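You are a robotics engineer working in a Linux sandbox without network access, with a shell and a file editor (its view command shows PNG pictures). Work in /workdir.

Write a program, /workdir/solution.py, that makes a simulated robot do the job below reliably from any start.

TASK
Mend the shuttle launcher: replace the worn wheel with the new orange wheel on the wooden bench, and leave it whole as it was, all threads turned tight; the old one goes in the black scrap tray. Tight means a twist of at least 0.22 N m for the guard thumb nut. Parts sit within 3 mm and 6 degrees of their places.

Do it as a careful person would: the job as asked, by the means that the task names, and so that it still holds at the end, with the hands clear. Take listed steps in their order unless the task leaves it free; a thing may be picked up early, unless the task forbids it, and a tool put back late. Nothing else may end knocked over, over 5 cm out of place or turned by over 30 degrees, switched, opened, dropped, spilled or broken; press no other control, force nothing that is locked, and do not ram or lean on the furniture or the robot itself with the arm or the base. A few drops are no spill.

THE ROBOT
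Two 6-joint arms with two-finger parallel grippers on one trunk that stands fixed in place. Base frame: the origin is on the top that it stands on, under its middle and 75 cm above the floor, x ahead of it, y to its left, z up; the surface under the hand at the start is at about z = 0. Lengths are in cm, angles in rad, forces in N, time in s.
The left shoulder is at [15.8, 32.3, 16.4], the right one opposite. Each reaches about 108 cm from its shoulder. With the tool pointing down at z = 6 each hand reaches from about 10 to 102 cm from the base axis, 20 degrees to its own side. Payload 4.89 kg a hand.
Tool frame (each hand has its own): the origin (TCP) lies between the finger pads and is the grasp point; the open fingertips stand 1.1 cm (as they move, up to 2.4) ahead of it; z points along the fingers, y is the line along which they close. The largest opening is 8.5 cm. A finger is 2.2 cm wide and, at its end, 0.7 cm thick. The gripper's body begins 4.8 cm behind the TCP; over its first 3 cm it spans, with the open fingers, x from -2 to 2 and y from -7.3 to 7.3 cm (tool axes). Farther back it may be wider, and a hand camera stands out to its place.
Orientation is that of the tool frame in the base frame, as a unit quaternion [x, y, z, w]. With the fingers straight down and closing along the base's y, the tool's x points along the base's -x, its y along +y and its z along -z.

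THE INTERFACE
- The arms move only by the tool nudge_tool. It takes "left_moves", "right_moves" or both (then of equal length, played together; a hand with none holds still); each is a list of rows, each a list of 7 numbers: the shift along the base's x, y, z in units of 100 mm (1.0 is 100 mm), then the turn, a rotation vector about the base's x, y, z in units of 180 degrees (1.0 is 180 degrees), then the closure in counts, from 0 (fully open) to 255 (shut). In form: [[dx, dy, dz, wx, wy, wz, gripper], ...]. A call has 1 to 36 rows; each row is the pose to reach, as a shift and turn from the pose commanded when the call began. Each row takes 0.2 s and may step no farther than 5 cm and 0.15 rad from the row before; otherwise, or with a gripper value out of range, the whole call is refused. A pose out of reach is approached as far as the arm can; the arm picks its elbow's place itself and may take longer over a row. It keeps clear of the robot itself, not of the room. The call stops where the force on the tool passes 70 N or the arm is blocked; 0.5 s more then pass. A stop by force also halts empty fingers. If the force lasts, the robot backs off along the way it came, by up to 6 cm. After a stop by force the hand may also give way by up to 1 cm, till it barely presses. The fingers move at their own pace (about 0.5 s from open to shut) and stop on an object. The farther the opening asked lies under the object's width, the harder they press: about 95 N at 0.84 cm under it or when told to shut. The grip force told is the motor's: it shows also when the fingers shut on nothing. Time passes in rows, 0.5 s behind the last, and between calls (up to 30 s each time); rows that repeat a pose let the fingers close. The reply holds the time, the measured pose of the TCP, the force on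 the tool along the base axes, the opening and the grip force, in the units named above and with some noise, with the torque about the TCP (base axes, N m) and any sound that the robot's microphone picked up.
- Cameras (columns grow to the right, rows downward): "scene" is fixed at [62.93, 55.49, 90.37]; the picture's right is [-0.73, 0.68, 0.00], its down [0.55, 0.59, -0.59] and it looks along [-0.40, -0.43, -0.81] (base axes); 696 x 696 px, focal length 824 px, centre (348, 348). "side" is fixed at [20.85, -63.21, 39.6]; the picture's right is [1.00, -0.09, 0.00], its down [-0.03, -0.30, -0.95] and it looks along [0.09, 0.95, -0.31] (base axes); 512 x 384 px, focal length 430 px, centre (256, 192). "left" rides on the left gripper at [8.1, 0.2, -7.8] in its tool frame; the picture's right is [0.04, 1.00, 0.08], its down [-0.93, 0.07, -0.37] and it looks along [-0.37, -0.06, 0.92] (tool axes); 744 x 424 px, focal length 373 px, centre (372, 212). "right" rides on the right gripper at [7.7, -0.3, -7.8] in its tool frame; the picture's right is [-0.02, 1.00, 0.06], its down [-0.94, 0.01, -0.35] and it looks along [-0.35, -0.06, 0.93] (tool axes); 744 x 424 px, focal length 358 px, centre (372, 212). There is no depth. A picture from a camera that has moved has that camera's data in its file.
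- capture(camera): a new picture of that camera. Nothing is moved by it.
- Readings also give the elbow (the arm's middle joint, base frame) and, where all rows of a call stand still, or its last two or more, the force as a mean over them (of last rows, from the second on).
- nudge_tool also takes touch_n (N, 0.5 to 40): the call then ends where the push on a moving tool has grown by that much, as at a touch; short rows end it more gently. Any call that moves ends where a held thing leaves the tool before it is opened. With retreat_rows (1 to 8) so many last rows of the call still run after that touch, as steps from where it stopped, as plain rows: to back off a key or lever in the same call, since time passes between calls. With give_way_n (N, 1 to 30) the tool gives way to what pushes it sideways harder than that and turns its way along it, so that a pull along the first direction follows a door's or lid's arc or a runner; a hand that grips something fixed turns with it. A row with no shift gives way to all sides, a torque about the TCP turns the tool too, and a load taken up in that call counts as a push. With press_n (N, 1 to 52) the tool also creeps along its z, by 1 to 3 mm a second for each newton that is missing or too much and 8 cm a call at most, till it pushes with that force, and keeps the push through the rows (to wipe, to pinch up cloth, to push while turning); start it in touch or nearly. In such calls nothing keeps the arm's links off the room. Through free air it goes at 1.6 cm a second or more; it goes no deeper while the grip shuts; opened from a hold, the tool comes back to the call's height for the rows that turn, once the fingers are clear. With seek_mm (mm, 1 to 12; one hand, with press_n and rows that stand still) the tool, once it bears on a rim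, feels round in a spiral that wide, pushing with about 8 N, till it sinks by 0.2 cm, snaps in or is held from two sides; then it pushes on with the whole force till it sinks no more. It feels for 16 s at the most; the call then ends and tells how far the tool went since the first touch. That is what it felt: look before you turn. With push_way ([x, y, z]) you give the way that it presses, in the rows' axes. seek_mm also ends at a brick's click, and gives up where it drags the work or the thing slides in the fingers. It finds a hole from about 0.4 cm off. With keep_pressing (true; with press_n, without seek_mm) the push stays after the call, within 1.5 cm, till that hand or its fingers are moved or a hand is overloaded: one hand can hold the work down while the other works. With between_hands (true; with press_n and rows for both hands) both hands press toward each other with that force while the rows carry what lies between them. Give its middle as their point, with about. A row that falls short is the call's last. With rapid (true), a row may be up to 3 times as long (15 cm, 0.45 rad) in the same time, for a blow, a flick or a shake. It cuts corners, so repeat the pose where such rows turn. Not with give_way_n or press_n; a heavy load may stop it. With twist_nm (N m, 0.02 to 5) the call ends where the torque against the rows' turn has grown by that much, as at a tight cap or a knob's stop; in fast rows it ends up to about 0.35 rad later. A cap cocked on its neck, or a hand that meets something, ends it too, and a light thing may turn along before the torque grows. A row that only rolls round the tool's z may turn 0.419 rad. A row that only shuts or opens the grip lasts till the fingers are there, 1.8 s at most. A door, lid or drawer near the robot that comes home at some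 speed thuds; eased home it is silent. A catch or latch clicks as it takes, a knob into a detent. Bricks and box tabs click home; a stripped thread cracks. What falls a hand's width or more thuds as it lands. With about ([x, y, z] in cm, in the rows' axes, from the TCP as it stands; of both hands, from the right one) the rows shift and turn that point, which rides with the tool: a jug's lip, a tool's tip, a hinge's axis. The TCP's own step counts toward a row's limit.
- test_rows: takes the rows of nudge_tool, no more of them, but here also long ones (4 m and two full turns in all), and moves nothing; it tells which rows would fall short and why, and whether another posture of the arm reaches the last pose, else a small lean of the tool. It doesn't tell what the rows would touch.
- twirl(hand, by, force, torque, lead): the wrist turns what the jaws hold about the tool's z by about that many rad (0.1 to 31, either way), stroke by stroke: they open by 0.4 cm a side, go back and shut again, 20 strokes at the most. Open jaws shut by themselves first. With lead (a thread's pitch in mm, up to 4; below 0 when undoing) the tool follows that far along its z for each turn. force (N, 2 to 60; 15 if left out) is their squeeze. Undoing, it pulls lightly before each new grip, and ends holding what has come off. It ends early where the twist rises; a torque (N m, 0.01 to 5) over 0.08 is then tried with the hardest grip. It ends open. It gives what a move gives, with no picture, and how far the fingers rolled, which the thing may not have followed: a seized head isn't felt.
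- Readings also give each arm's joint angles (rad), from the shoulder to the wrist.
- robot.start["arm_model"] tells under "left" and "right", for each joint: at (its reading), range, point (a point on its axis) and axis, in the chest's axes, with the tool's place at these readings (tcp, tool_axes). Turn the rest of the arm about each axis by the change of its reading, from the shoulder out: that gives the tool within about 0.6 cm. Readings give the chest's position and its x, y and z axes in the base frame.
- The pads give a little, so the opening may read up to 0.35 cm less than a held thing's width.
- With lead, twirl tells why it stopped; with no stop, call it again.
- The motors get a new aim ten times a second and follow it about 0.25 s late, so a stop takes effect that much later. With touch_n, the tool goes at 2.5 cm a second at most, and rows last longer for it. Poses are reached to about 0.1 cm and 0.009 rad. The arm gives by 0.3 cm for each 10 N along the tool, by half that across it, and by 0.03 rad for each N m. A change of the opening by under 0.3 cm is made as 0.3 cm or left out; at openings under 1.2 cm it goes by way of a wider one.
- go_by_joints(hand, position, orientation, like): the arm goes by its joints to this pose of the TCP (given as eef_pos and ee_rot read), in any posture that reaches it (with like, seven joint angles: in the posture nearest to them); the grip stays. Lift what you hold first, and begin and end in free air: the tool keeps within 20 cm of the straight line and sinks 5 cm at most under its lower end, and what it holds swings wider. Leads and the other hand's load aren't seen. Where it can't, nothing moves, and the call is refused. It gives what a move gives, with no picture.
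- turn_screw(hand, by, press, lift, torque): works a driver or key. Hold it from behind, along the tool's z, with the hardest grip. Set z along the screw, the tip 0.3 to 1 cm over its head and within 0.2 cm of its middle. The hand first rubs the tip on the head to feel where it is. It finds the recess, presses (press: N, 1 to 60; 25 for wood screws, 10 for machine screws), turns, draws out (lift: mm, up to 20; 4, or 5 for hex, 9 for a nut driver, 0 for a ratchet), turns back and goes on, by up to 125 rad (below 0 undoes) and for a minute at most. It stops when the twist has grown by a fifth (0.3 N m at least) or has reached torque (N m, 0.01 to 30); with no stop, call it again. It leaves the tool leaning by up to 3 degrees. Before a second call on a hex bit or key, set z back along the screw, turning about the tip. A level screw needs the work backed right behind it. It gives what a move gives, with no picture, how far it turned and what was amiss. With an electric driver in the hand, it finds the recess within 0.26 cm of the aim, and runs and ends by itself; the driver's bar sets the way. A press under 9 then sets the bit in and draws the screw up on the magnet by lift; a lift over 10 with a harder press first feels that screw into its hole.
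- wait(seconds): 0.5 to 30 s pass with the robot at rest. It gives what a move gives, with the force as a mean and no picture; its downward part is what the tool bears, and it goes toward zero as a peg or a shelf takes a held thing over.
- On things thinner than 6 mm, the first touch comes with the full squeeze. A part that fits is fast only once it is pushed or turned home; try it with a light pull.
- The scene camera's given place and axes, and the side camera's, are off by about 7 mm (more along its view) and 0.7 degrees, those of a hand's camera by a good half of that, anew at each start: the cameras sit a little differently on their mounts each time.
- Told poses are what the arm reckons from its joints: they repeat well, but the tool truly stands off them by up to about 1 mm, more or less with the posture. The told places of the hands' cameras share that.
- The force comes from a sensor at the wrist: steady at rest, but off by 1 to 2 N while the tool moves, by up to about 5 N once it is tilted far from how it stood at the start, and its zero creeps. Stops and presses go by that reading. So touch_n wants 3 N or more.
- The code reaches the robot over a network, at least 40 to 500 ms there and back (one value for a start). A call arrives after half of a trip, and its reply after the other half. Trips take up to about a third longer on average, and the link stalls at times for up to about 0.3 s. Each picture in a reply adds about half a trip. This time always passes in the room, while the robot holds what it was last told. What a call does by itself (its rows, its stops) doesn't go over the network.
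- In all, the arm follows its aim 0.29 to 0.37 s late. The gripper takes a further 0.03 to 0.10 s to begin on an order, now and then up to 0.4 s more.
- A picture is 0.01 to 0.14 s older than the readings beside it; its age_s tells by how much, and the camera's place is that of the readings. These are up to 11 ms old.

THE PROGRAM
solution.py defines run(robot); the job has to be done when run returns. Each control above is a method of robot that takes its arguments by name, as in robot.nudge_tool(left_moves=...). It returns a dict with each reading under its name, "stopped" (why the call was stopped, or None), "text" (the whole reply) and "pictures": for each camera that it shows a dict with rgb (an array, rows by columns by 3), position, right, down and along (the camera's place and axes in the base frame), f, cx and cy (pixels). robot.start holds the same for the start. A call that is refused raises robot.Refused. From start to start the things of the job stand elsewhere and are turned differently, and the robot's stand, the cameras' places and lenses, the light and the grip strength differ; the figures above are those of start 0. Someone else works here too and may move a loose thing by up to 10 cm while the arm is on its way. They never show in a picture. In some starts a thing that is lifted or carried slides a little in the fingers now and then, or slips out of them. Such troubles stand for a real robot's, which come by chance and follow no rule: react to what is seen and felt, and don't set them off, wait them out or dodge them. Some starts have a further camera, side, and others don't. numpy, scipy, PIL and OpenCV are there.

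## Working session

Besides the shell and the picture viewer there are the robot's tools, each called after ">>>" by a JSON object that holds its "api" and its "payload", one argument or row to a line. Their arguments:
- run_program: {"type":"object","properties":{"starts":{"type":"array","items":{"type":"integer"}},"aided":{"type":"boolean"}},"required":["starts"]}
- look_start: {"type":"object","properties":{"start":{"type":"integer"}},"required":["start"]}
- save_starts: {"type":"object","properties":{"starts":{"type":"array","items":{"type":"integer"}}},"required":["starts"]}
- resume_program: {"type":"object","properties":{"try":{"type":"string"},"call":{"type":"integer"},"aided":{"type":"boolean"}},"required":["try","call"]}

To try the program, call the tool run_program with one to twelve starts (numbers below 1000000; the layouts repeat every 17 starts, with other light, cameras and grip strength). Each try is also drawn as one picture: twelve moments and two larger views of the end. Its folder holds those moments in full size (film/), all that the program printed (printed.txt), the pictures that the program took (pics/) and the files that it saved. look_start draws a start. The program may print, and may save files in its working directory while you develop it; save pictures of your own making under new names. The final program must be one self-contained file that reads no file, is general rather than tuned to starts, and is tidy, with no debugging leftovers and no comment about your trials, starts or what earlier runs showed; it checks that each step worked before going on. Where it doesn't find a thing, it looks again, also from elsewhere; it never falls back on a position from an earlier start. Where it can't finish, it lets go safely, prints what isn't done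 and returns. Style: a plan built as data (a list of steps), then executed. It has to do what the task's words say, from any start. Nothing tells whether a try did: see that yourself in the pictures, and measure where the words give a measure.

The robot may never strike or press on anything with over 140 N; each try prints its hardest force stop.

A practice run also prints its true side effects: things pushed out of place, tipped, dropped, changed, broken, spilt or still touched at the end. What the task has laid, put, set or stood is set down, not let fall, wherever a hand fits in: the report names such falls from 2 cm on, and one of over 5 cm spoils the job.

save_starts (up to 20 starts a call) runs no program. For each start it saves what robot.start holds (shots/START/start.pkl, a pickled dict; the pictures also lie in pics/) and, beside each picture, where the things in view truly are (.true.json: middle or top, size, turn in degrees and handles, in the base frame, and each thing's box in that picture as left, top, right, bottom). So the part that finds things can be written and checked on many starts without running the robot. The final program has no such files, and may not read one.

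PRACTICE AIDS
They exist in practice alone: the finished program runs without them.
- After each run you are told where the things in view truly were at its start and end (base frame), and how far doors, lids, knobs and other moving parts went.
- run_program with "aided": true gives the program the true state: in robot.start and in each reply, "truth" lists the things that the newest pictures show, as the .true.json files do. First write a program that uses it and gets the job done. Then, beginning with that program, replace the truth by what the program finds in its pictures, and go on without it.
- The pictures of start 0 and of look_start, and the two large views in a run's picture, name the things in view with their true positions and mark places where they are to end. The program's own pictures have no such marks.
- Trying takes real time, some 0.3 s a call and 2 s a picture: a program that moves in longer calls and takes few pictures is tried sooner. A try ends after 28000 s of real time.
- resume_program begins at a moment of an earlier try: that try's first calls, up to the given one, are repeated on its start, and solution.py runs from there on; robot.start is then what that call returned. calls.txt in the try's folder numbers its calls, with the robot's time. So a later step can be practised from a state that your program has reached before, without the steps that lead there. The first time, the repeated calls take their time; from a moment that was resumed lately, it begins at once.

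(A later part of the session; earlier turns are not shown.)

>>> {"api": "run_program", "payload": {
  "starts": [19,22,25,26,27,28,30,31,33,23],
  "aided": true
}}

```text
start 19: the program ran to its end; ended at 992 s after 382 calls; force stops 0; side effects: none; picture: runs/023_start19/film.png
truly, at the start (base frame, cm): wheel guard middle [25.6, 35.7, 10.6], turned -85.0 degrees; orange wheel middle [25.1, 41.1, 4.6], turned -85.0 degrees; wheel flange middle [25.1, 41.1, 6.7], turned -85.0 degrees; orange wheel middle [23.5, 7.6, 1.6], turned -23.0 degrees; wheel flange middle [26.0, 30.3, 6.7], turned -85.0 degrees; guard thumb nut middle [24.5, 48.5, 10.8], turned -85.0 degrees; guard thumb nut middle [26.6, 22.8, 10.8], turned -85.0 degrees; worn wheel middle [26.0, 30.3, 4.6], turned -85.0 degrees; black scrap tray top [21.0, 62.0, 0.3], turned -98.0 degrees; thread spool middle [28.8, -0.5, 2.6], turned 131.0 degrees; leaflet middle [60.6, 26.0, 12.2], turned -96.0 degrees; scrap tray middle [21.0, 62.0, 1.3], turned -98.0 degrees; spool cap middle [39.4, -4.6, 0.6], turned 129.0 degrees; hand wheel middle [44.8, -10.3, 1.3], turned 80.0 degrees; bronze ring middle [36.0, -14.6, 0.2], turned 129.0 degrees
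truly, at the end (base frame, cm): wheel guard middle [25.6, 35.8, 10.6], turned -85.0 degrees; orange wheel middle [25.1, 41.1, 4.6], turned -85.0 degrees; wheel flange middle [25.1, 41.1, 6.7], turned -85.0 degrees; orange wheel middle [26.0, 30.3, 4.6], turned -33.0 degrees; wheel flange middle [26.0, 30.2, 6.7], turned -75.0 degrees; spindle cap middle [25.1, 41.1, 8.0], turned -85.0 degrees; guard thumb nut middle [24.5, 48.5, 10.8], turned -69.0 degrees; guard thumb nut middle [26.6, 22.8, 10.8], turned -126.0 degrees; worn wheel middle [19.8, 62.2, 2.0], turned -100.0 degrees; black scrap tray top [21.0, 62.0, 0.3], turned -98.0 degrees; bronze ring middle [36.0, -14.6, 0.2], turned 129.0 degrees; thread spool middle [28.8, -0.5, 2.6], turned 131.0 degrees; spool seat middle [26.4, -14.3, 0.3], turned 86.0 degrees; spool cap middle [39.4, -4.6, 0.6], turned 129.0 degrees; cork chuck middle [43.1, -20.7, 1.2], turned 130.0 degrees; hand wheel middle [44.8, -10.3, 1.3], turned 80.0 degrees
The launcher is mended.

start 22: the program ran to its end; ended at 1130 s after 437 calls; force stops 0; side effects: none; picture: runs/023_start22/film.png
truly, at the start (base frame, cm): wheel guard middle [23.8, 38.2, 10.8], turned -93.0 degrees; orange wheel middle [9.2, 17.2, 1.6], turned 147.0 degrees; wheel flange middle [24.1, 43.7, 6.8], turned -93.0 degrees; orange wheel middle [23.5, 32.7, 4.7], turned -93.0 degrees; wheel flange middle [23.5, 32.7, 6.8], turned -93.0 degrees; spindle cap middle [24.1, 43.7, 8.1], turned -93.0 degrees; guard thumb nut middle [24.5, 51.3, 11.0], turned -93.0 degrees; spindle cap middle [23.5, 32.7, 8.1], turned -93.0 degrees; guard thumb nut middle [23.1, 25.1, 11.0], turned -93.0 degrees; worn wheel middle [24.1, 43.7, 4.7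], turned -93.0 degrees; black scrap tray top [23.6, 65.1, 0.2], turned -75.0 degrees; leaflet middle [49.4, 32.6, 12.2], turned -83.0 degrees; hand wheel middle [37.5, -2.0, 1.4], turned 65.0 degrees; leaflet middle [53.5, -26.9, 12.2], turned -109.0 degrees; scrap tray middle [23.6, 65.1, 1.2], turned -75.0 degrees; thread spool middle [24.1, 5.3, 2.4], turned 32.0 degrees
truly, at the end (base frame, cm): wheel guard middle [23.8, 38.1, 10.8], turned -93.0 degrees; orange wheel middle [24.1, 43.7, 4.7], turned 123.0 degrees; wheel flange middle [24.1, 43.7, 6.8], turned 156.0 degrees; orange wheel middle [23.5, 32.7, 4.7], turned -93.0 degrees; wheel flange middle [23.5, 32.7, 6.8], turned -93.0 degrees; spindle cap middle [24.1, 43.7, 8.1], turned -93.0 degrees; guard thumb nut middle [24.5, 51.3, 11.0], turned -71.0 degrees; spindle cap middle [23.5, 32.7, 8.1], turned -93.0 degrees; guard thumb nut middle [23.1, 25.1, 11.0], turned -156.0 degrees; worn wheel middle [22.7, 65.4, 2.0], turned -13.0 degrees; black scrap tray top [23.6, 65.1, 0.2], turned -75.0 degrees; bronze ring middle [27.3, -12.7, 0.2], turned 126.0 degrees; cork chuck middle [40.1, -20.4, 1.2], turned 39.0 degrees; leaflet middle [53.5, -26.9, 12.2], turned -109.0 degrees; spool seat middle [20.5, -11.5, 0.4], turned 68.0 degrees; hand wheel middle [37.5, -2.0, 1.4], turned 65.0 degrees
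The launcher is mended.

start 25: the program ran to its end; ended at 988 s after 353 calls; force stops 0; side effects: none; picture: runs/023_start25/film.png
truly, at the start (base frame, cm): wheel guard middle [25.9, 30.9, 11.5], turned -93.0 degrees; orange wheel middle [6.0, 20.5, 1.7], turned -131.0 degrees; wheel flange middle [26.2, 36.6, 7.3], turned -93.0 degrees; orange wheel middle [25.7, 25.1, 5.0], turned -93.0 degrees; wheel flange middle [25.7, 25.1, 7.3], turned -93.0 degrees; guard thumb nut middle [26.7, 44.7, 11.6], turned -93.0 degrees; guard thumb nut middle [25.2, 17.1, 11.6], turned -93.0 degrees; worn wheel middle [26.2, 36.6, 5.0], turned -93.0 degrees; black scrap tray top [25.0, 58.3, 0.3], turned -105.0 degrees; thread spool middle [28.1, -4.8, 2.8], turned 96.0 degrees; spool cap middle [34.8, -5.5, 0.7], turned 138.0 degrees; scrap tray middle [25.0, 58.3, 1.3], turned -105.0 degrees; hand wheel middle [41.5, -11.9, 1.3], turned 35.0 degrees; bronze ring middle [30.0, -13.1, 0.3], turned 121.0 degrees; leaflet middle [59.8, 31.9, 12.2], turned -95.0 degrees; cork chuck middle [40.8, -24.0, 1.3], turned 94.0 degrees
truly, at the end (base frame, cm): wheel guard middle [26.0, 30.8, 11.5], turned 87.0 degrees; orange wheel middle [26.2, 36.7, 5.0], turned -145.0 degrees; wheel flange middle [26.3, 36.7, 7.3], turned -163.0 degrees; orange wheel middle [25.7, 25.1, 5.0], turned -93.0 degrees; wheel flange middle [25.7, 25.1, 7.3], turned -93.0 degrees; guard thumb nut middle [26.7, 44.7, 11.6], turned -36.0 degrees; guard thumb nut middle [25.2, 17.1, 11.6], turned -100.0 degrees; worn wheel middle [24.3, 58.7, 2.1], turned -73.0 degrees; black scrap tray top [25.0, 58.4, 0.3], turned -105.0 degrees; thread spool middle [28.1, -4.8,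 2.8], turned 96.0 degrees; bronze ring middle [30.0, -13.1, 0.3], turned 121.0 degrees; spool cap middle [34.8, -5.5, 0.7], turned 138.0 degrees; hand wheel middle [41.5, -11.9, 1.3], turned 35.0 degrees; cork chuck middle [40.8, -24.0, 1.3], turned 94.0 degrees; spool seat middle [20.8, -18.5, 0.4], turned 103.0 degrees
The launcher is mended.

start 26: the program ran to its end; ended at 1011 s after 644 calls; force stops 0; side effects: none; picture: runs/023_start26/film.png
truly, at the start (base frame, cm): wheel guard middle [23.4, 40.4, 10.9], turned -85.0 degrees; orange wheel middle [22.9, 46.1, 4.5], turned -85.0 degrees; wheel flange middle [22.9, 46.1, 6.8], turned -85.0 degrees; orange wheel middle [3.3, 19.2, 1.3], turned -11.0 degrees; wheel flange middle [23.9, 34.7, 6.8], turned -85.0 degrees; guard thumb nut middle [22.2, 54.0, 11.1], turned -85.0 degrees; guard thumb nut middle [24.6, 26.8, 11.1], turned -85.0 degrees; worn wheel middle [23.9, 34.7, 4.5], turned -85.0 degrees; black scrap tray top [22.5, 67.6, -0.2], turned -73.0 degrees; thread spool middle [27.8, 6.7, 2.4], turned 137.0 degrees; hand wheel middle [43.3, 1.9, 1.0], turned 144.0 degrees; spool cap middle [33.2, 8.5, 0.2], turned 103.0 degrees; bronze ring middle [32.1, -3.2, -0.2], turned 137.0 degrees; spool seat middle [26.4, -5.3, -0.1], turned 71.0 degrees; cork chuck middle [40.8, -17.3, 0.8], turned 71.0 degrees; leaflet middle [54.5, 39.5, 12.9], turned -98.0 degrees
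truly, at the end (base frame, cm): wheel guard middle [23.5, 40.4, 10.9], turned -85.0 degrees; orange wheel middle [22.9, 46.1, 4.5], turned -85.0 degrees; wheel flange middle [22.9, 46.1, 6.8], turned -85.0 degrees; orange wheel middle [3.3, 19.2, 1.3], turned -11.0 degrees; wheel flange middle [23.9, 34.7, 6.8], turned -85.0 degrees; guard thumb nut middle [39.5, 67.3, 0.2], turned 3.0 degrees; guard thumb nut middle [24.6, 16.5, 0.2], turned -23.0 degrees; worn wheel middle [23.9, 34.7, 4.5], turned -85.0 degrees; black scrap tray top [22.5, 67.6, -0.2], turned -73.0 degrees; scrap tray middle [22.5, 67.6, 0.8], turned -73.0 degrees; cork chuck middle [40.8, -17.3, 0.8], turned 71.0 degrees; spool seat middle [26.4, -5.3, -0.1], turned 71.0 degrees; leaflet middle [54.5, 39.5, 12.9], turned -98.0 degrees; bronze ring middle [32.1, -3.2, -0.2], turned 137.0 degrees; thread spool middle [27.8, 6.7, 2.4], turned 137.0 degrees; hand wheel middle [43.3, 1.9, 1.0], turned 144.0 degrees
take off guard: the guard slipped out of the fingers
take off guard: the left hand fell short (stopped in row 7 (left hand): the arm was blocked (upper arm on something outside); the commanded pose is now the measured one)
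take off cap: the left hand fell short (stopped in row 16 (left hand): the arm was blocked (upper arm on something outside); the commanded pose is now the measured one)
take off cap: the left hand fell short (stopped in row 17 (left hand): the arm was blocked (upper arm on something outside); the commanded pose is now the measured one)
take off cap: the left hand fell short (stopped in row 17 (left hand): the arm was blocked (upper arm on something outside); the commanded pose is now the measured one)
take off cap: the left hand fell short (stopped in row 17 (left hand): the arm was blocked (upper arm on something outside); the commanded pose is now the measured one)
take off cap: the left hand fell short (stopped in row 18 (left hand): the arm was blocked (upper arm on something outside); the commanded pose is now the measured one)
Not done: take off cap, take off flange, scrap worn wheel, fit new wheel, fit flange, fit cap, press home cap, fit guard, screw on right nut, screw on left nut, stand clear

start 27: the program ran to its end; ended at 854 s after 356 calls; force stops 0; side effects: none; picture: runs/023_start27/film.png
truly, at the start (base frame, cm): wheel guard middle [26.3, 31.1, 10.1], turned -89.0 degrees; orange wheel middle [33.7, 6.8, 0.9], turned -44.0 degrees; wheel flange middle [26.1, 36.6, 6.1], turned -89.0 degrees; orange wheel middle [26.4, 25.6, 4.0], turned -89.0 degrees; wheel flange middle [26.4, 25.6, 6.1], turned -89.0 degrees; guard thumb nut middle [26.0, 44.2, 10.2], turned -89.0 degrees; guard thumb nut middle [26.5, 18.0, 10.2], turned -89.0 degrees; worn wheel middle [26.1, 36.6, 4.0], turned -89.0 degrees; black scrap tray top [26.6, 58.3, -0.5], turned -79.0 degrees; thread spool middle [28.9, -3.6, 1.8], turned 33.0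 degrees; spool cap middle [36.9, -3.0, -0.1], turned 90.0 degrees; scrap tray middle [26.6, 58.3, 0.5], turned -79.0 degrees; hand wheel middle [42.3, -9.2, 0.6], turned 83.0 degrees; leaflet middle [54.5, 27.8, 12.0], turned -90.0 degrees; bronze ring middle [34.1, -14.3, -0.4], turned 88.0 degrees; spool seat middle [25.5, -18.3, -0.3], turned 50.0 degrees
truly, at the end (base frame, cm): wheel guard middle [26.3, 31.2, 10.1], turned -89.0 degrees; orange wheel middle [26.2, 36.6, 4.0], turned -54.0 degrees; wheel flange middle [26.2, 36.6, 6.1], turned -85.0 degrees; orange wheel middle [26.4, 25.6, 4.0], turned -89.0 degrees; wheel flange middle [26.4, 25.6, 6.1], turned -89.0 degrees; guard thumb nut middle [14.6, 34.2, -0.1], turned -93.0 degrees; guard thumb nut middle [26.5, 18.0, 10.2], turned 133.0 degrees; worn wheel middle [26.6, 58.3, 1.3], turned -29.0 degrees; black scrap tray top [26.6, 58.3, -0.5], turned -79.0 degrees; scrap tray middle [26.6, 58.3, 0.5], turned -79.0 degrees; leaflet middle [54.5, 27.8, 12.0], turned -90.0 degrees; thread spool middle [28.9, -3.6, 1.8], turned 33.0 degrees
fit cap: the fingers did not close on the cap
screw on left nut: the left nut slipped out of the fingers
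screw on left nut: the right hand fell short (out of reach)
screw on left nut: the right hand fell short (out of reach)
screw on left nut: no hand can turn the left nut
screw on left nut: no hand can turn the left nut
Not done: screw on left nut, stand clear

start 28: the program ran to its end; ended at 1263 s after 517 calls; force stops 0; side effects: none; picture: runs/023_start28/film.png
truly, at the start (base frame, cm): wheel guard middle [23.3, 38.8, 10.8], turned -92.0 degrees; orange wheel middle [23.6, 44.6, 4.3], turned -92.0 degrees; wheel flange middle [23.6, 44.6, 6.5], turned -92.0 degrees; orange wheel middle [21.5, 11.6, 0.9], turned -68.0 degrees; guard thumb nut middle [23.9, 52.8, 11.0], turned -92.0 degrees; guard thumb nut middle [22.7, 24.8, 11.0], turned -92.0 degrees; worn wheel middle [23.1, 32.9, 4.3], turned -92.0 degrees; black scrap tray top [22.8, 64.9, -0.6], turned -89.0 degrees; leaflet middle [47.9, 34.3, 11.6], turned -110.0 degrees; hand wheel middle [38.5, -8.1, 0.6], turned 126.0 degrees; spool cap middle [30.7, 0.8, -0.2], turned 63.0 degrees; leaflet middle [51.8, -32.4, 11.6], turned -97.0 degrees; bronze ring middle [27.1, -7.4, -0.5], turned 91.0 degrees
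truly, at the end (base frame, cm): wheel guard middle [23.3, 38.9, 10.8], turned -92.0 degrees; orange wheel middle [23.6, 44.6, 4.3], turned -92.0 degrees; wheel flange middle [23.6, 44.6, 6.5], turned -92.0 degrees; orange wheel middle [23.1, 33.0, 4.3], turned -99.0 degrees; spindle cap middle [23.6, 44.6, 7.9], turned -92.0 degrees; guard thumb nut middle [23.9, 52.8, 11.0], turned -64.0 degrees; guard thumb nut middle [22.7, 24.8, 11.0], turned 122.0 degrees; worn wheel middle [22.7, 65.0, 1.3], turned -30.0 degrees; black scrap tray top [22.7, 65.2, -0.6], turned -88.0 degrees; hand wheel middle [38.5, -8.1, 0.6], turned 126.0 degrees; bronze ring middle [27.1, -7.4, -0.5], turned 91.0 degrees; cork chuck middle [38.0, -23.9, 0.5], turned 136.0 degrees; spool seat middle [19.7, -9.7, -0.4], turned 83.0 degrees; leaflet middle [51.8, -32.4, 11.6], turned -97.0 degrees; thread spool middle [21.0, 1.8, 1.9], turned 87.0 degrees; spool cap middle [30.7, 0.8, -0.2], turned 63.0 degrees
The launcher is mended.

start 30: the program ran to its end; ended at 1100 s after 448 calls; force stops 0; side effects: none; picture: runs/023_start30/film.png
truly, at the start (base frame, cm): wheel guard middle [24.3, 33.9, 10.2], turned -86.0 degrees; orange wheel middle [19.8, 9.6, 1.3], turned 115.0 degrees; wheel flange middle [24.0, 39.2, 6.4], turned -86.0 degrees; orange wheel middle [24.7, 28.5, 4.3], turned -86.0 degrees; wheel flange middle [24.7, 28.5, 6.4], turned -86.0 degrees; guard thumb nut middle [23.5, 46.5, 10.3], turned -86.0 degrees; guard thumb nut middle [25.2, 21.2, 10.3], turned -86.0 degrees; worn wheel middle [24.0, 39.2, 4.3], turned -86.0 degrees; black scrap tray top [24.8, 58.4, 0.0], turned -98.0 degrees; leaflet middle [52.2, 26.8, 12.7], turned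 -99.0 degrees; thread spool middle [29.2, -6.7, 2.4], turned 123.0 degrees; scrap tray middle [24.8, 58.4, 0.9], turned -98.0 degrees; spool cap middle [36.8, -6.4, 0.3], turned 136.0 degrees; hand wheel middle [43.2, -11.8, 1.1], turned 82.0 degrees; spool seat middle [28.0, -13.7, 0.1], turned 64.0 degrees; bronze ring middle [35.2, -16.3, 0.0], turned 136.0 degrees
truly, at the end (base frame, cm): wheel guard middle [24.4, 33.9, 10.2], turned -86.0 degrees; orange wheel middle [24.0, 39.2, 4.3], turned 94.0 degrees; wheel flange middle [24.0, 39.2, 6.4], turned 23.0 degrees; orange wheel middle [24.7, 28.5, 4.3], turned -86.0 degrees; wheel flange middle [24.7, 28.5, 6.4], turned -86.0 degrees; guard thumb nut middle [23.5, 46.5, 10.3], turned -166.0 degrees; guard thumb nut middle [25.2, 21.2, 10.3], turned 98.0 degrees; worn wheel middle [24.7, 58.3, 1.7], turned -66.0 degrees; black scrap tray top [24.8, 58.4, 0.0], turned -98.0 degrees; thread spool middle [29.2, -6.7, 2.4], turned 123.0 degrees; spool seat middle [28.0, -13.7, 0.1], turned 64.0 degrees; bronze ring middle [35.2, -16.3, 0.0], turned 136.0 degrees; spool cap middle [36.8, -6.4, 0.3], turned 136.0 degrees; hand wheel middle [43.2, -11.8, 1.1], turned 82.0 degrees; cork chuck middle [45.7, -19.6, 0.8], turned 106.0 degrees; leaflet middle [61.0, -27.0, 12.7], turned -99.0 degrees
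fit guard: the fingers did not close on the guard
The launcher is mended.

start 31: the program ran to its end; ended at 1415 s after 570 calls; force stops 0; side effects: none; picture: runs/023_start31/film.png
truly, at the start (base frame, cm): wheel guard middle [22.3, 41.2, 10.0], turned -84.0 degrees; orange wheel middle [21.8, 46.4, 4.1], turned -84.0 degrees; wheel flange middle [21.8, 46.4, 6.2], turned -84.0 degrees; orange wheel middle [14.7, 15.0, 1.2], turned -13.0 degrees; wheel flange middle [22.8, 36.0, 6.2], turned -84.0 degrees; spindle cap middle [21.8, 46.4, 7.4], turned -84.0 degrees; guard thumb nut middle [21.0, 53.6, 10.1], turned -84.0 degrees; spindle cap middle [22.8, 36.0, 7.4], turned -84.0 degrees; guard thumb nut middle [23.5, 28.7, 10.1], turned -84.0 degrees; worn wheel middle [22.8, 36.0, 4.1], turned -84.0 degrees; black scrap tray top [17.8, 68.4, -0.1], turned -89.0 degrees; spool cap middle [34.4, 5.1, 0.2], turned 72.0 degrees; thread spool middle [27.4, 0.9, 2.1], turned 81.0 degrees; hand wheel middle [44.6, -2.1, 1.1], turned 55.0 degrees; leaflet middle [47.1, 34.7, 13.0], turned -72.0 degrees; bronze ring middle [32.4, -6.6, -0.1], turned 99.0 degrees
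truly, at the end (base frame, cm): wheel guard middle [26.3, 30.7, 4.8], turned -15.0 degrees; orange wheel middle [21.8, 46.4, 4.1], turned -84.0 degrees; wheel flange middle [21.8, 46.4, 6.2], turned -84.0 degrees; orange wheel middle [22.8, 36.0, 4.1], turned -50.0 degrees; wheel flange middle [22.8, 36.0, 6.2], turned 127.0 degrees; spindle cap middle [21.8, 46.4, 7.4], turned -84.0 degrees; guard thumb nut middle [0.5, 24.1, 0.2], turned -26.0 degrees; spindle cap middle [22.8, 36.0, 7.4], turned 167.0 degrees; worn wheel middle [17.2, 68.4, 1.6], turned -25.0 degrees; black scrap tray top [17.8, 68.4, -0.1], turned -89.0 degrees; scrap tray middle [17.8, 68.4, 0.8], turned -89.0 degrees; bronze ring middle [32.4, -6.6, -0.1], turned 99.0 degrees; thread spool middle [27.4, 0.9, 2.1], turned 81.0 degrees; spool seat middle [23.9, -8.6, 0.0], turned 77.0 degrees; cork chuck middle [41.9, -19.9, 0.8], turned 141.0 degrees; hand wheel middle [44.6, -2.1, 1.1], turned 55.0 degrees
fit guard: the guard slipped out of the fingers
fit guard: cannot find the guard
fit guard: cannot find the guard
fit guard: cannot find the guard
fit guard: cannot find the guard
Not done: fit guard, screw on right nut, screw on left nut, stand clear

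start 33: the program ran to its end; ended at 768 s after 312 calls; force stops 0; side effects: none; picture: runs/023_start33/film.png
truly, at the start (base frame, cm): wheel guard middle [27.0, 16.6, 10.9], turned -93.0 degrees; orange wheel middle [27.3, 22.3, 4.5], turned -93.0 degrees; wheel flange middle [27.3, 22.3, 6.8], turned -93.0 degrees; orange wheel middle [18.5, -5.9, 1.3], turned 155.0 degrees; wheel flange middle [26.7, 10.9, 6.8], turned -93.0 degrees; guard thumb nut middle [27.8, 30.2, 11.0], turned -93.0 degrees; guard thumb nut middle [26.3, 3.0, 11.0], turned -93.0 degrees; worn wheel middle [26.7, 10.9, 4.5], turned -93.0 degrees; black scrap tray top [26.8, 43.9, -0.1], turned -110.0 degrees; leaflet middle [52.4, 13.0, 13.6], turned -80.0 degrees; scrap tray middle [26.8, 43.9, 1.0], turned -110.0 degrees; spool cap middle [32.7, -19.7, 0.2], turned 67.0 degrees; light switch rocker middle [78.7, 63.8, 43.8], turned to 7.0 degrees (shut -7.0, open 7.0); thread spool middle [24.3, -20.6, 2.3], turned 75.0 degrees
truly, at the end (base frame, cm): wheel guard middle [27.1, 16.7, 10.9], turned -93.0 degrees; orange wheel middle [27.3, 22.3, 4.5], turned -93.0 degrees; wheel flange middle [27.3, 22.3, 6.8], turned -93.0 degrees; orange wheel middle [26.8, 11.0, 4.5], turned 175.0 degrees; wheel flange middle [26.7, 10.9, 6.8], turned 86.0 degrees; guard thumb nut middle [27.8, 30.2, 11.0], turned -19.0 degrees; guard thumb nut middle [26.3, 3.0, 11.0], turned -66.0 degrees; worn wheel middle [27.6, 43.5, 1.7], turned 47.0 degrees; black scrap tray top [26.8, 43.9, -0.1], turned -110.0 degrees; thread spool middle [24.3, -20.6, 2.3], turned 75.0 degrees; spool cap middle [32.7, -19.7, 0.2], turned 67.0 degrees; hand wheel middle [43.1, -27.6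, 1.1], turned 94.0 degrees; bronze ring middle [30.6, -30.9, -0.1], turned 76.0 degrees; spool seat middle [23.7, -32.6, 0.0], turned 90.0 degrees; leaflet middle [52.4, 13.0, 13.6], turned -80.0 degrees
truly, parts that move: light switch rocker turns from -7 (shut) to 7 (open) degrees: 7 at the start, 7 to 7 on the way, 7 at the end
The launcher is mended.

start 23: the program ran to its end; ended at 769 s after 378 calls; force stops 0; side effects: none; picture: runs/023_start23/film.png
truly, at the start (base frame, cm): wheel guard middle [23.3, 9.1, 11.4], turned -92.0 degrees; orange wheel middle [23.5, 15.0, 4.8], turned -92.0 degrees; wheel flange middle [23.5, 15.0, 7.1], turned -92.0 degrees; orange wheel middle [22.9, -15.1, 1.5], turned -48.0 degrees; wheel flange middle [23.1, 3.2, 7.1], turned -92.0 degrees; guard thumb nut middle [23.8, 23.1, 11.5], turned -92.0 degrees; guard thumb nut middle [22.8, -4.9, 11.5], turned -92.0 degrees; worn wheel middle [23.1, 3.2, 4.8], turned -92.0 degrees; black scrap tray top [26.0, 35.6, 0.0], turned -79.0 degrees; leaflet middle [51.7, 10.8, 13.8], turned -85.0 degrees; scrap tray middle [26.0, 35.6, 1.0], turned -79.0 degrees
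truly, at the end (base frame, cm): wheel guard middle [36.5, -4.4, 1.1], turned -92.0 degrees; orange wheel middle [23.5, 15.0, 4.8], turned -92.0 degrees; wheel flange middle [23.5, 15.0, 7.1], turned -92.0 degrees; orange wheel middle [22.9, -15.1, 1.5], turned -48.0 degrees; wheel flange middle [36.5, 16.5, 0.0], turned 28.0 degrees; spindle cap middle [23.5, 15.0, 8.5], turned -92.0 degrees; guard thumb nut middle [0.6, 25.5, 0.4], turned -93.0 degrees; spindle cap middle [11.0, 13.5, 0.5], turned -142.0 degrees; guard thumb nut middle [8.0, 19.5, 0.4], turned -100.0 degrees; worn wheel middle [25.9, 35.6, 1.9], turned -92.0 degrees; black scrap tray top [26.0, 35.6, 0.0], turned -79.0 degrees; thread spool middle [24.0, -27.4, 2.3], turned 64.0 degrees; spool cap middle [31.8, -29.0, 0.4], turned 61.0 degrees; leaflet middle [51.7, 10.8, 13.8], turned -85.0 degrees
scrap worn wheel: cannot find the worn wheel
scrap worn wheel: cannot find the worn wheel
scrap worn wheel: cannot find the worn wheel
scrap worn wheel: cannot find the worn wheel
scrap worn wheel: cannot find the worn wheel
Not done: scrap worn wheel, fit new wheel, fit flange, fit cap, press home cap, fit guard, screw on right nut, screw on left nut, stand clear
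```

```bash
cd /workdir && ls && wc -l src/*.py && cat src/a_head.py src/b_arm.py
```

```text
__pycache__
bak
dev
final.py
pics
runs
shots
solution.py
src
start0
truthlib.py
v
   43 src/a_head.py
  108 src/b_arm.py
  110 src/d_view.py
  233 src/e_find.py
  205 src/f_hand.py
  503 src/g_job.py
 1202 total
"""Mend the shuttle launcher: swap its worn wheel for the new one and close it up again.

Lengths are in cm, angles in rad, forces in N.  A hand's pose is five numbers: x and y of the
upright line that the fingers pinch, the height of the lowest fingertip corner, the yaw, and
the tilt about the line along which the fingers close.
"""
import itertools
from dataclasses import astuple, dataclass

import cv2
import numpy as np
from scipy import ndimage
from scipy.optimize import least_squares
from scipy.spatial.transform import Rotation

UP = np.array([0.0, 0.0, 1.0])


class Trouble(Exception):
    """A step did not work out; it may be tried again."""


def unit(v):
    return v / np.linalg.norm(v, axis=-1, keepdims=True)


def dot(a, b):
    return (a * b).sum(-1)


def heading(angle):
    return np.stack([np.cos(angle), np.sin(angle), np.zeros_like(angle)], -1)


def wrap(angle):
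    return (angle + np.pi) % (2 * np.pi) - np.pi


def level_grid(centre, half, cell):
    ticks = np.arange(-round(half / cell), round(half / cell) + 1) * cell
    return centre + np.stack([*np.meshgrid(ticks, ticks, indexing="ij"), np.zeros((len(ticks),) * 2)], -1)


# ---------------------------------------------------------------- the arms' geometry

SIDE = {"right": 1.0, "left": -1.0}
UPPER_ARM, FOREARM, WRIST_ASIDE, WRIST_AHEAD, TOOL_LENGTH = 42.5, 39.2, 13.4, 10.0, 24.2
FINGERTIP, FINGER_HALF_WIDTH, FULL_OPENING = 2.35, 1.1, 8.5
JOINT_RANGE = np.array([[-2.9, 2.9], [-1.6, 1.9], [0.3, 2.8], [-1.1, 4.7], [0.35, 2.8], [-2.98, 2.98]])

# Capsules of an arm: base, shoulder, upper arm, elbow, forearm, three wrists, palm, knuckles,
# two fingers, camera.  Each keeps one berth from the robot itself and another from the room.
LINK_RADIUS = np.array([6, 6, 5, 5.5, 3.8, 4.5, 4.5, 4.2, 5.2, 2, 1.2, 1.2, 2.2])
LINK_BERTH = np.array([0, 0, 5.05, 2.5, 3.0, 3.2, 3.2, 2.4, 3.5, 3.0, 2.8, 2.8, 2.6])
ROOM_BERTH = np.array([0, 0, 3.6, 3.5, 3.0, 2.0, 2.0, 1.5, 0.8, 0.8, 0, 0, 0.8])
UPPER_LINK = 2
BULKY_LINKS = [2, 3, 4, 5, 6, 7, 8, 9, 12]
OWN_PAIRS = np.array([(4, 0), (4, 1)] + [(a, b) for a in range(5, 13) for b in range(5 if a > 7 else 3)]).T


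def capsule(start, end, radius):
    return np.concatenate([start, end, [radius]])


NOTHING = np.zeros((0, 7))
TRUNK = np.array([capsule((0, 0, 11), (-19, 0, 79), 2), capsule((0, 0, 0), (0, 0, 6), 5),
                  capsule((-9, 0, 11), (4.5, 0, 11), 3)])


def gaps(a, b):
    """Distance between the surfaces of capsules (start, end, radius)."""
    da, db, r = a[..., 3:6] - a[..., :3], b[..., 3:6] - b[..., :3], a[..., :3] - b[..., :3]
    aa, bb, ab, ar, br = dot(da, da) + 1e-9, dot(db, db) + 1e-9, dot(da, db), dot(da, r), dot(db, r)
    s = np.clip((ab * br - ar * bb) / (aa * bb - ab * ab + 1e-9), 0, 1)
    t = np.clip((ab * s + br) / bb, 0, 1)
    s = np.clip((ab * t - ar) / aa, 0, 1)
    return np.linalg.norm(r + s[..., None] * da - t[..., None] * db, axis=-1) - a[..., 6] - b[..., 6]


def tool_frames(poses):
    """TCP and tool axes (as columns) of poses."""
    poses = np.asarray(poses, float)
    side = -heading(poses[..., 3])
    sin, cos = np.sin(poses[..., 4:]), np.cos(poses[..., 4:])
    x, z = side * cos + UP * sin, side * sin - UP * cos
    tcp = poses[..., :3] - side * sin + UP * (FINGERTIP * cos + FINGER_HALF_WIDTH * abs(sin))
    return tcp, np.stack([x, np.cross(z, x), z], -1)


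def postures(name, poses):
    """For each pose: how far the joints stay inside their range, their angles, and the arm's capsules."""
    s = SIDE[name]
    tcp, axes = tool_frames(poses)
    x, y, z = np.moveaxis(axes, -1, 0)
    shoulder = np.array([6, -42 * s, 16.4]) + 0 * tcp
    wrist3 = tcp - TOOL_LENGTH * z
    d = wrist3 - shoulder
    span = np.hypot(d[:, 0], d[:, 1])
    pan = np.arctan2(d[:, 1], d[:, 0]) - s * np.arcsin(WRIST_ASIDE / np.maximum(span, WRIST_ASIDE))
    out, aside = heading(pan), s * heading(pan + np.pi / 2)
    pitch = np.arctan2(-dot(z, out), -z[:, 2])
    ahead = np.cos(pitch)[:, None] * out - np.sin(pitch)[:, None] * UP
    wrist2 = wrist3 - WRIST_AHEAD * ahead
    wrist1 = wrist2 - WRIST_ASIDE * aside
    r, h = dot(wrist1 - shoulder, out), (wrist1 - shoulder)[:, 2]
    bend = np.arccos(np.clip((r * r + h * h - UPPER_ARM ** 2 - FOREARM ** 2) / (2 * UPPER_ARM * FOREARM), -1, 1))
    lean = np.arctan2(r, h) - np.arctan2(FOREARM * np.sin(bend), UPPER_ARM + FOREARM * np.cos(bend))
    roll = np.arctan2(-s * dot(x, np.cross(z, ahead)), -dot(x, ahead))
    joints = np.stack([s * pan, lean, bend, lean + bend - pitch, np.arccos(dot(z, aside)), roll], -1)
    leeway = np.minimum(joints - JOINT_RANGE[:, 0], JOINT_RANGE[:, 1] - joints).min(-1)
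    leeway[(span < WRIST_ASIDE + 2) | (abs(roll - s * (pan - poses[:, 3])) > np.pi)] = -1
    upper = np.sin(lean)[:, None] * out + np.cos(lean)[:, None] * UP
    elbow = shoulder + UPPER_ARM * upper
    ends = [(shoulder - 10 * UP, shoulder + 2 * UP), (shoulder + 3.8 * aside, shoulder + 15.8 * aside),
            (shoulder + 13.8 * aside, shoulder + 13.8 * aside + 40 * upper),
            (elbow + 2.7 * aside, elbow + 14.7 * aside), (elbow + 0.7 * aside, wrist1 + 0.7 * aside),
            (wrist1 - 1.3 * aside, wrist2), (wrist2 - ahead, wrist3 + ahead), (wrist3 - 2 * z, wrist3 + 6 * z),
            (wrist3 + 6 * z, tcp - 11.5 * z), (tcp - 6.3 * z - 5.3 * y, tcp - 6.3 * z + 5.3 * y),
            (tcp - 6 * z + 5.3 * y, tcp + 4.6 * y), (tcp - 6 * z - 5.3 * y, tcp - 4.6 * y),
            (tcp - 12 * z + 3 * x, tcp - 9 * z + 8.4 * x)]
    links = np.stack([np.column_stack([a, b, np.full(len(tcp), radius)])
                      for (a, b), radius in zip(ends, LINK_RADIUS)], 1)
    return leeway, joints, links


def line(start, goal, step=4.0, turn=0.14):
    """Poses along the straight way from start to goal, without the start."""
    d = goal - start
    count = int(max(1, np.ceil(np.linalg.norm(d[:3]) / step), np.ceil(np.linalg.norm(d[3:]) / turn)))
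    return start + d * np.arange(1, count + 1)[:, None] / count


def effort(steps):
    """The size of a change of pose, its turns counted as lengths."""
    return np.linalg.norm(steps * np.array([1, 1, 1, 12, 20]), axis=-1)


def changed(poses, z=None, yaw=None):
    poses = np.array(poses, float)
    if z is not None:
        poses[..., 2] = z
    if yaw is not None:
        poses[..., 3] = yaw
    return poses


def poses_at(places, yaws, tilt):
    places, yaws = np.broadcast_arrays(places, np.asarray(yaws)[..., None])
    return np.concatenate([places, yaws[..., :1], np.full_like(yaws[..., :1], tilt)], -1)
```

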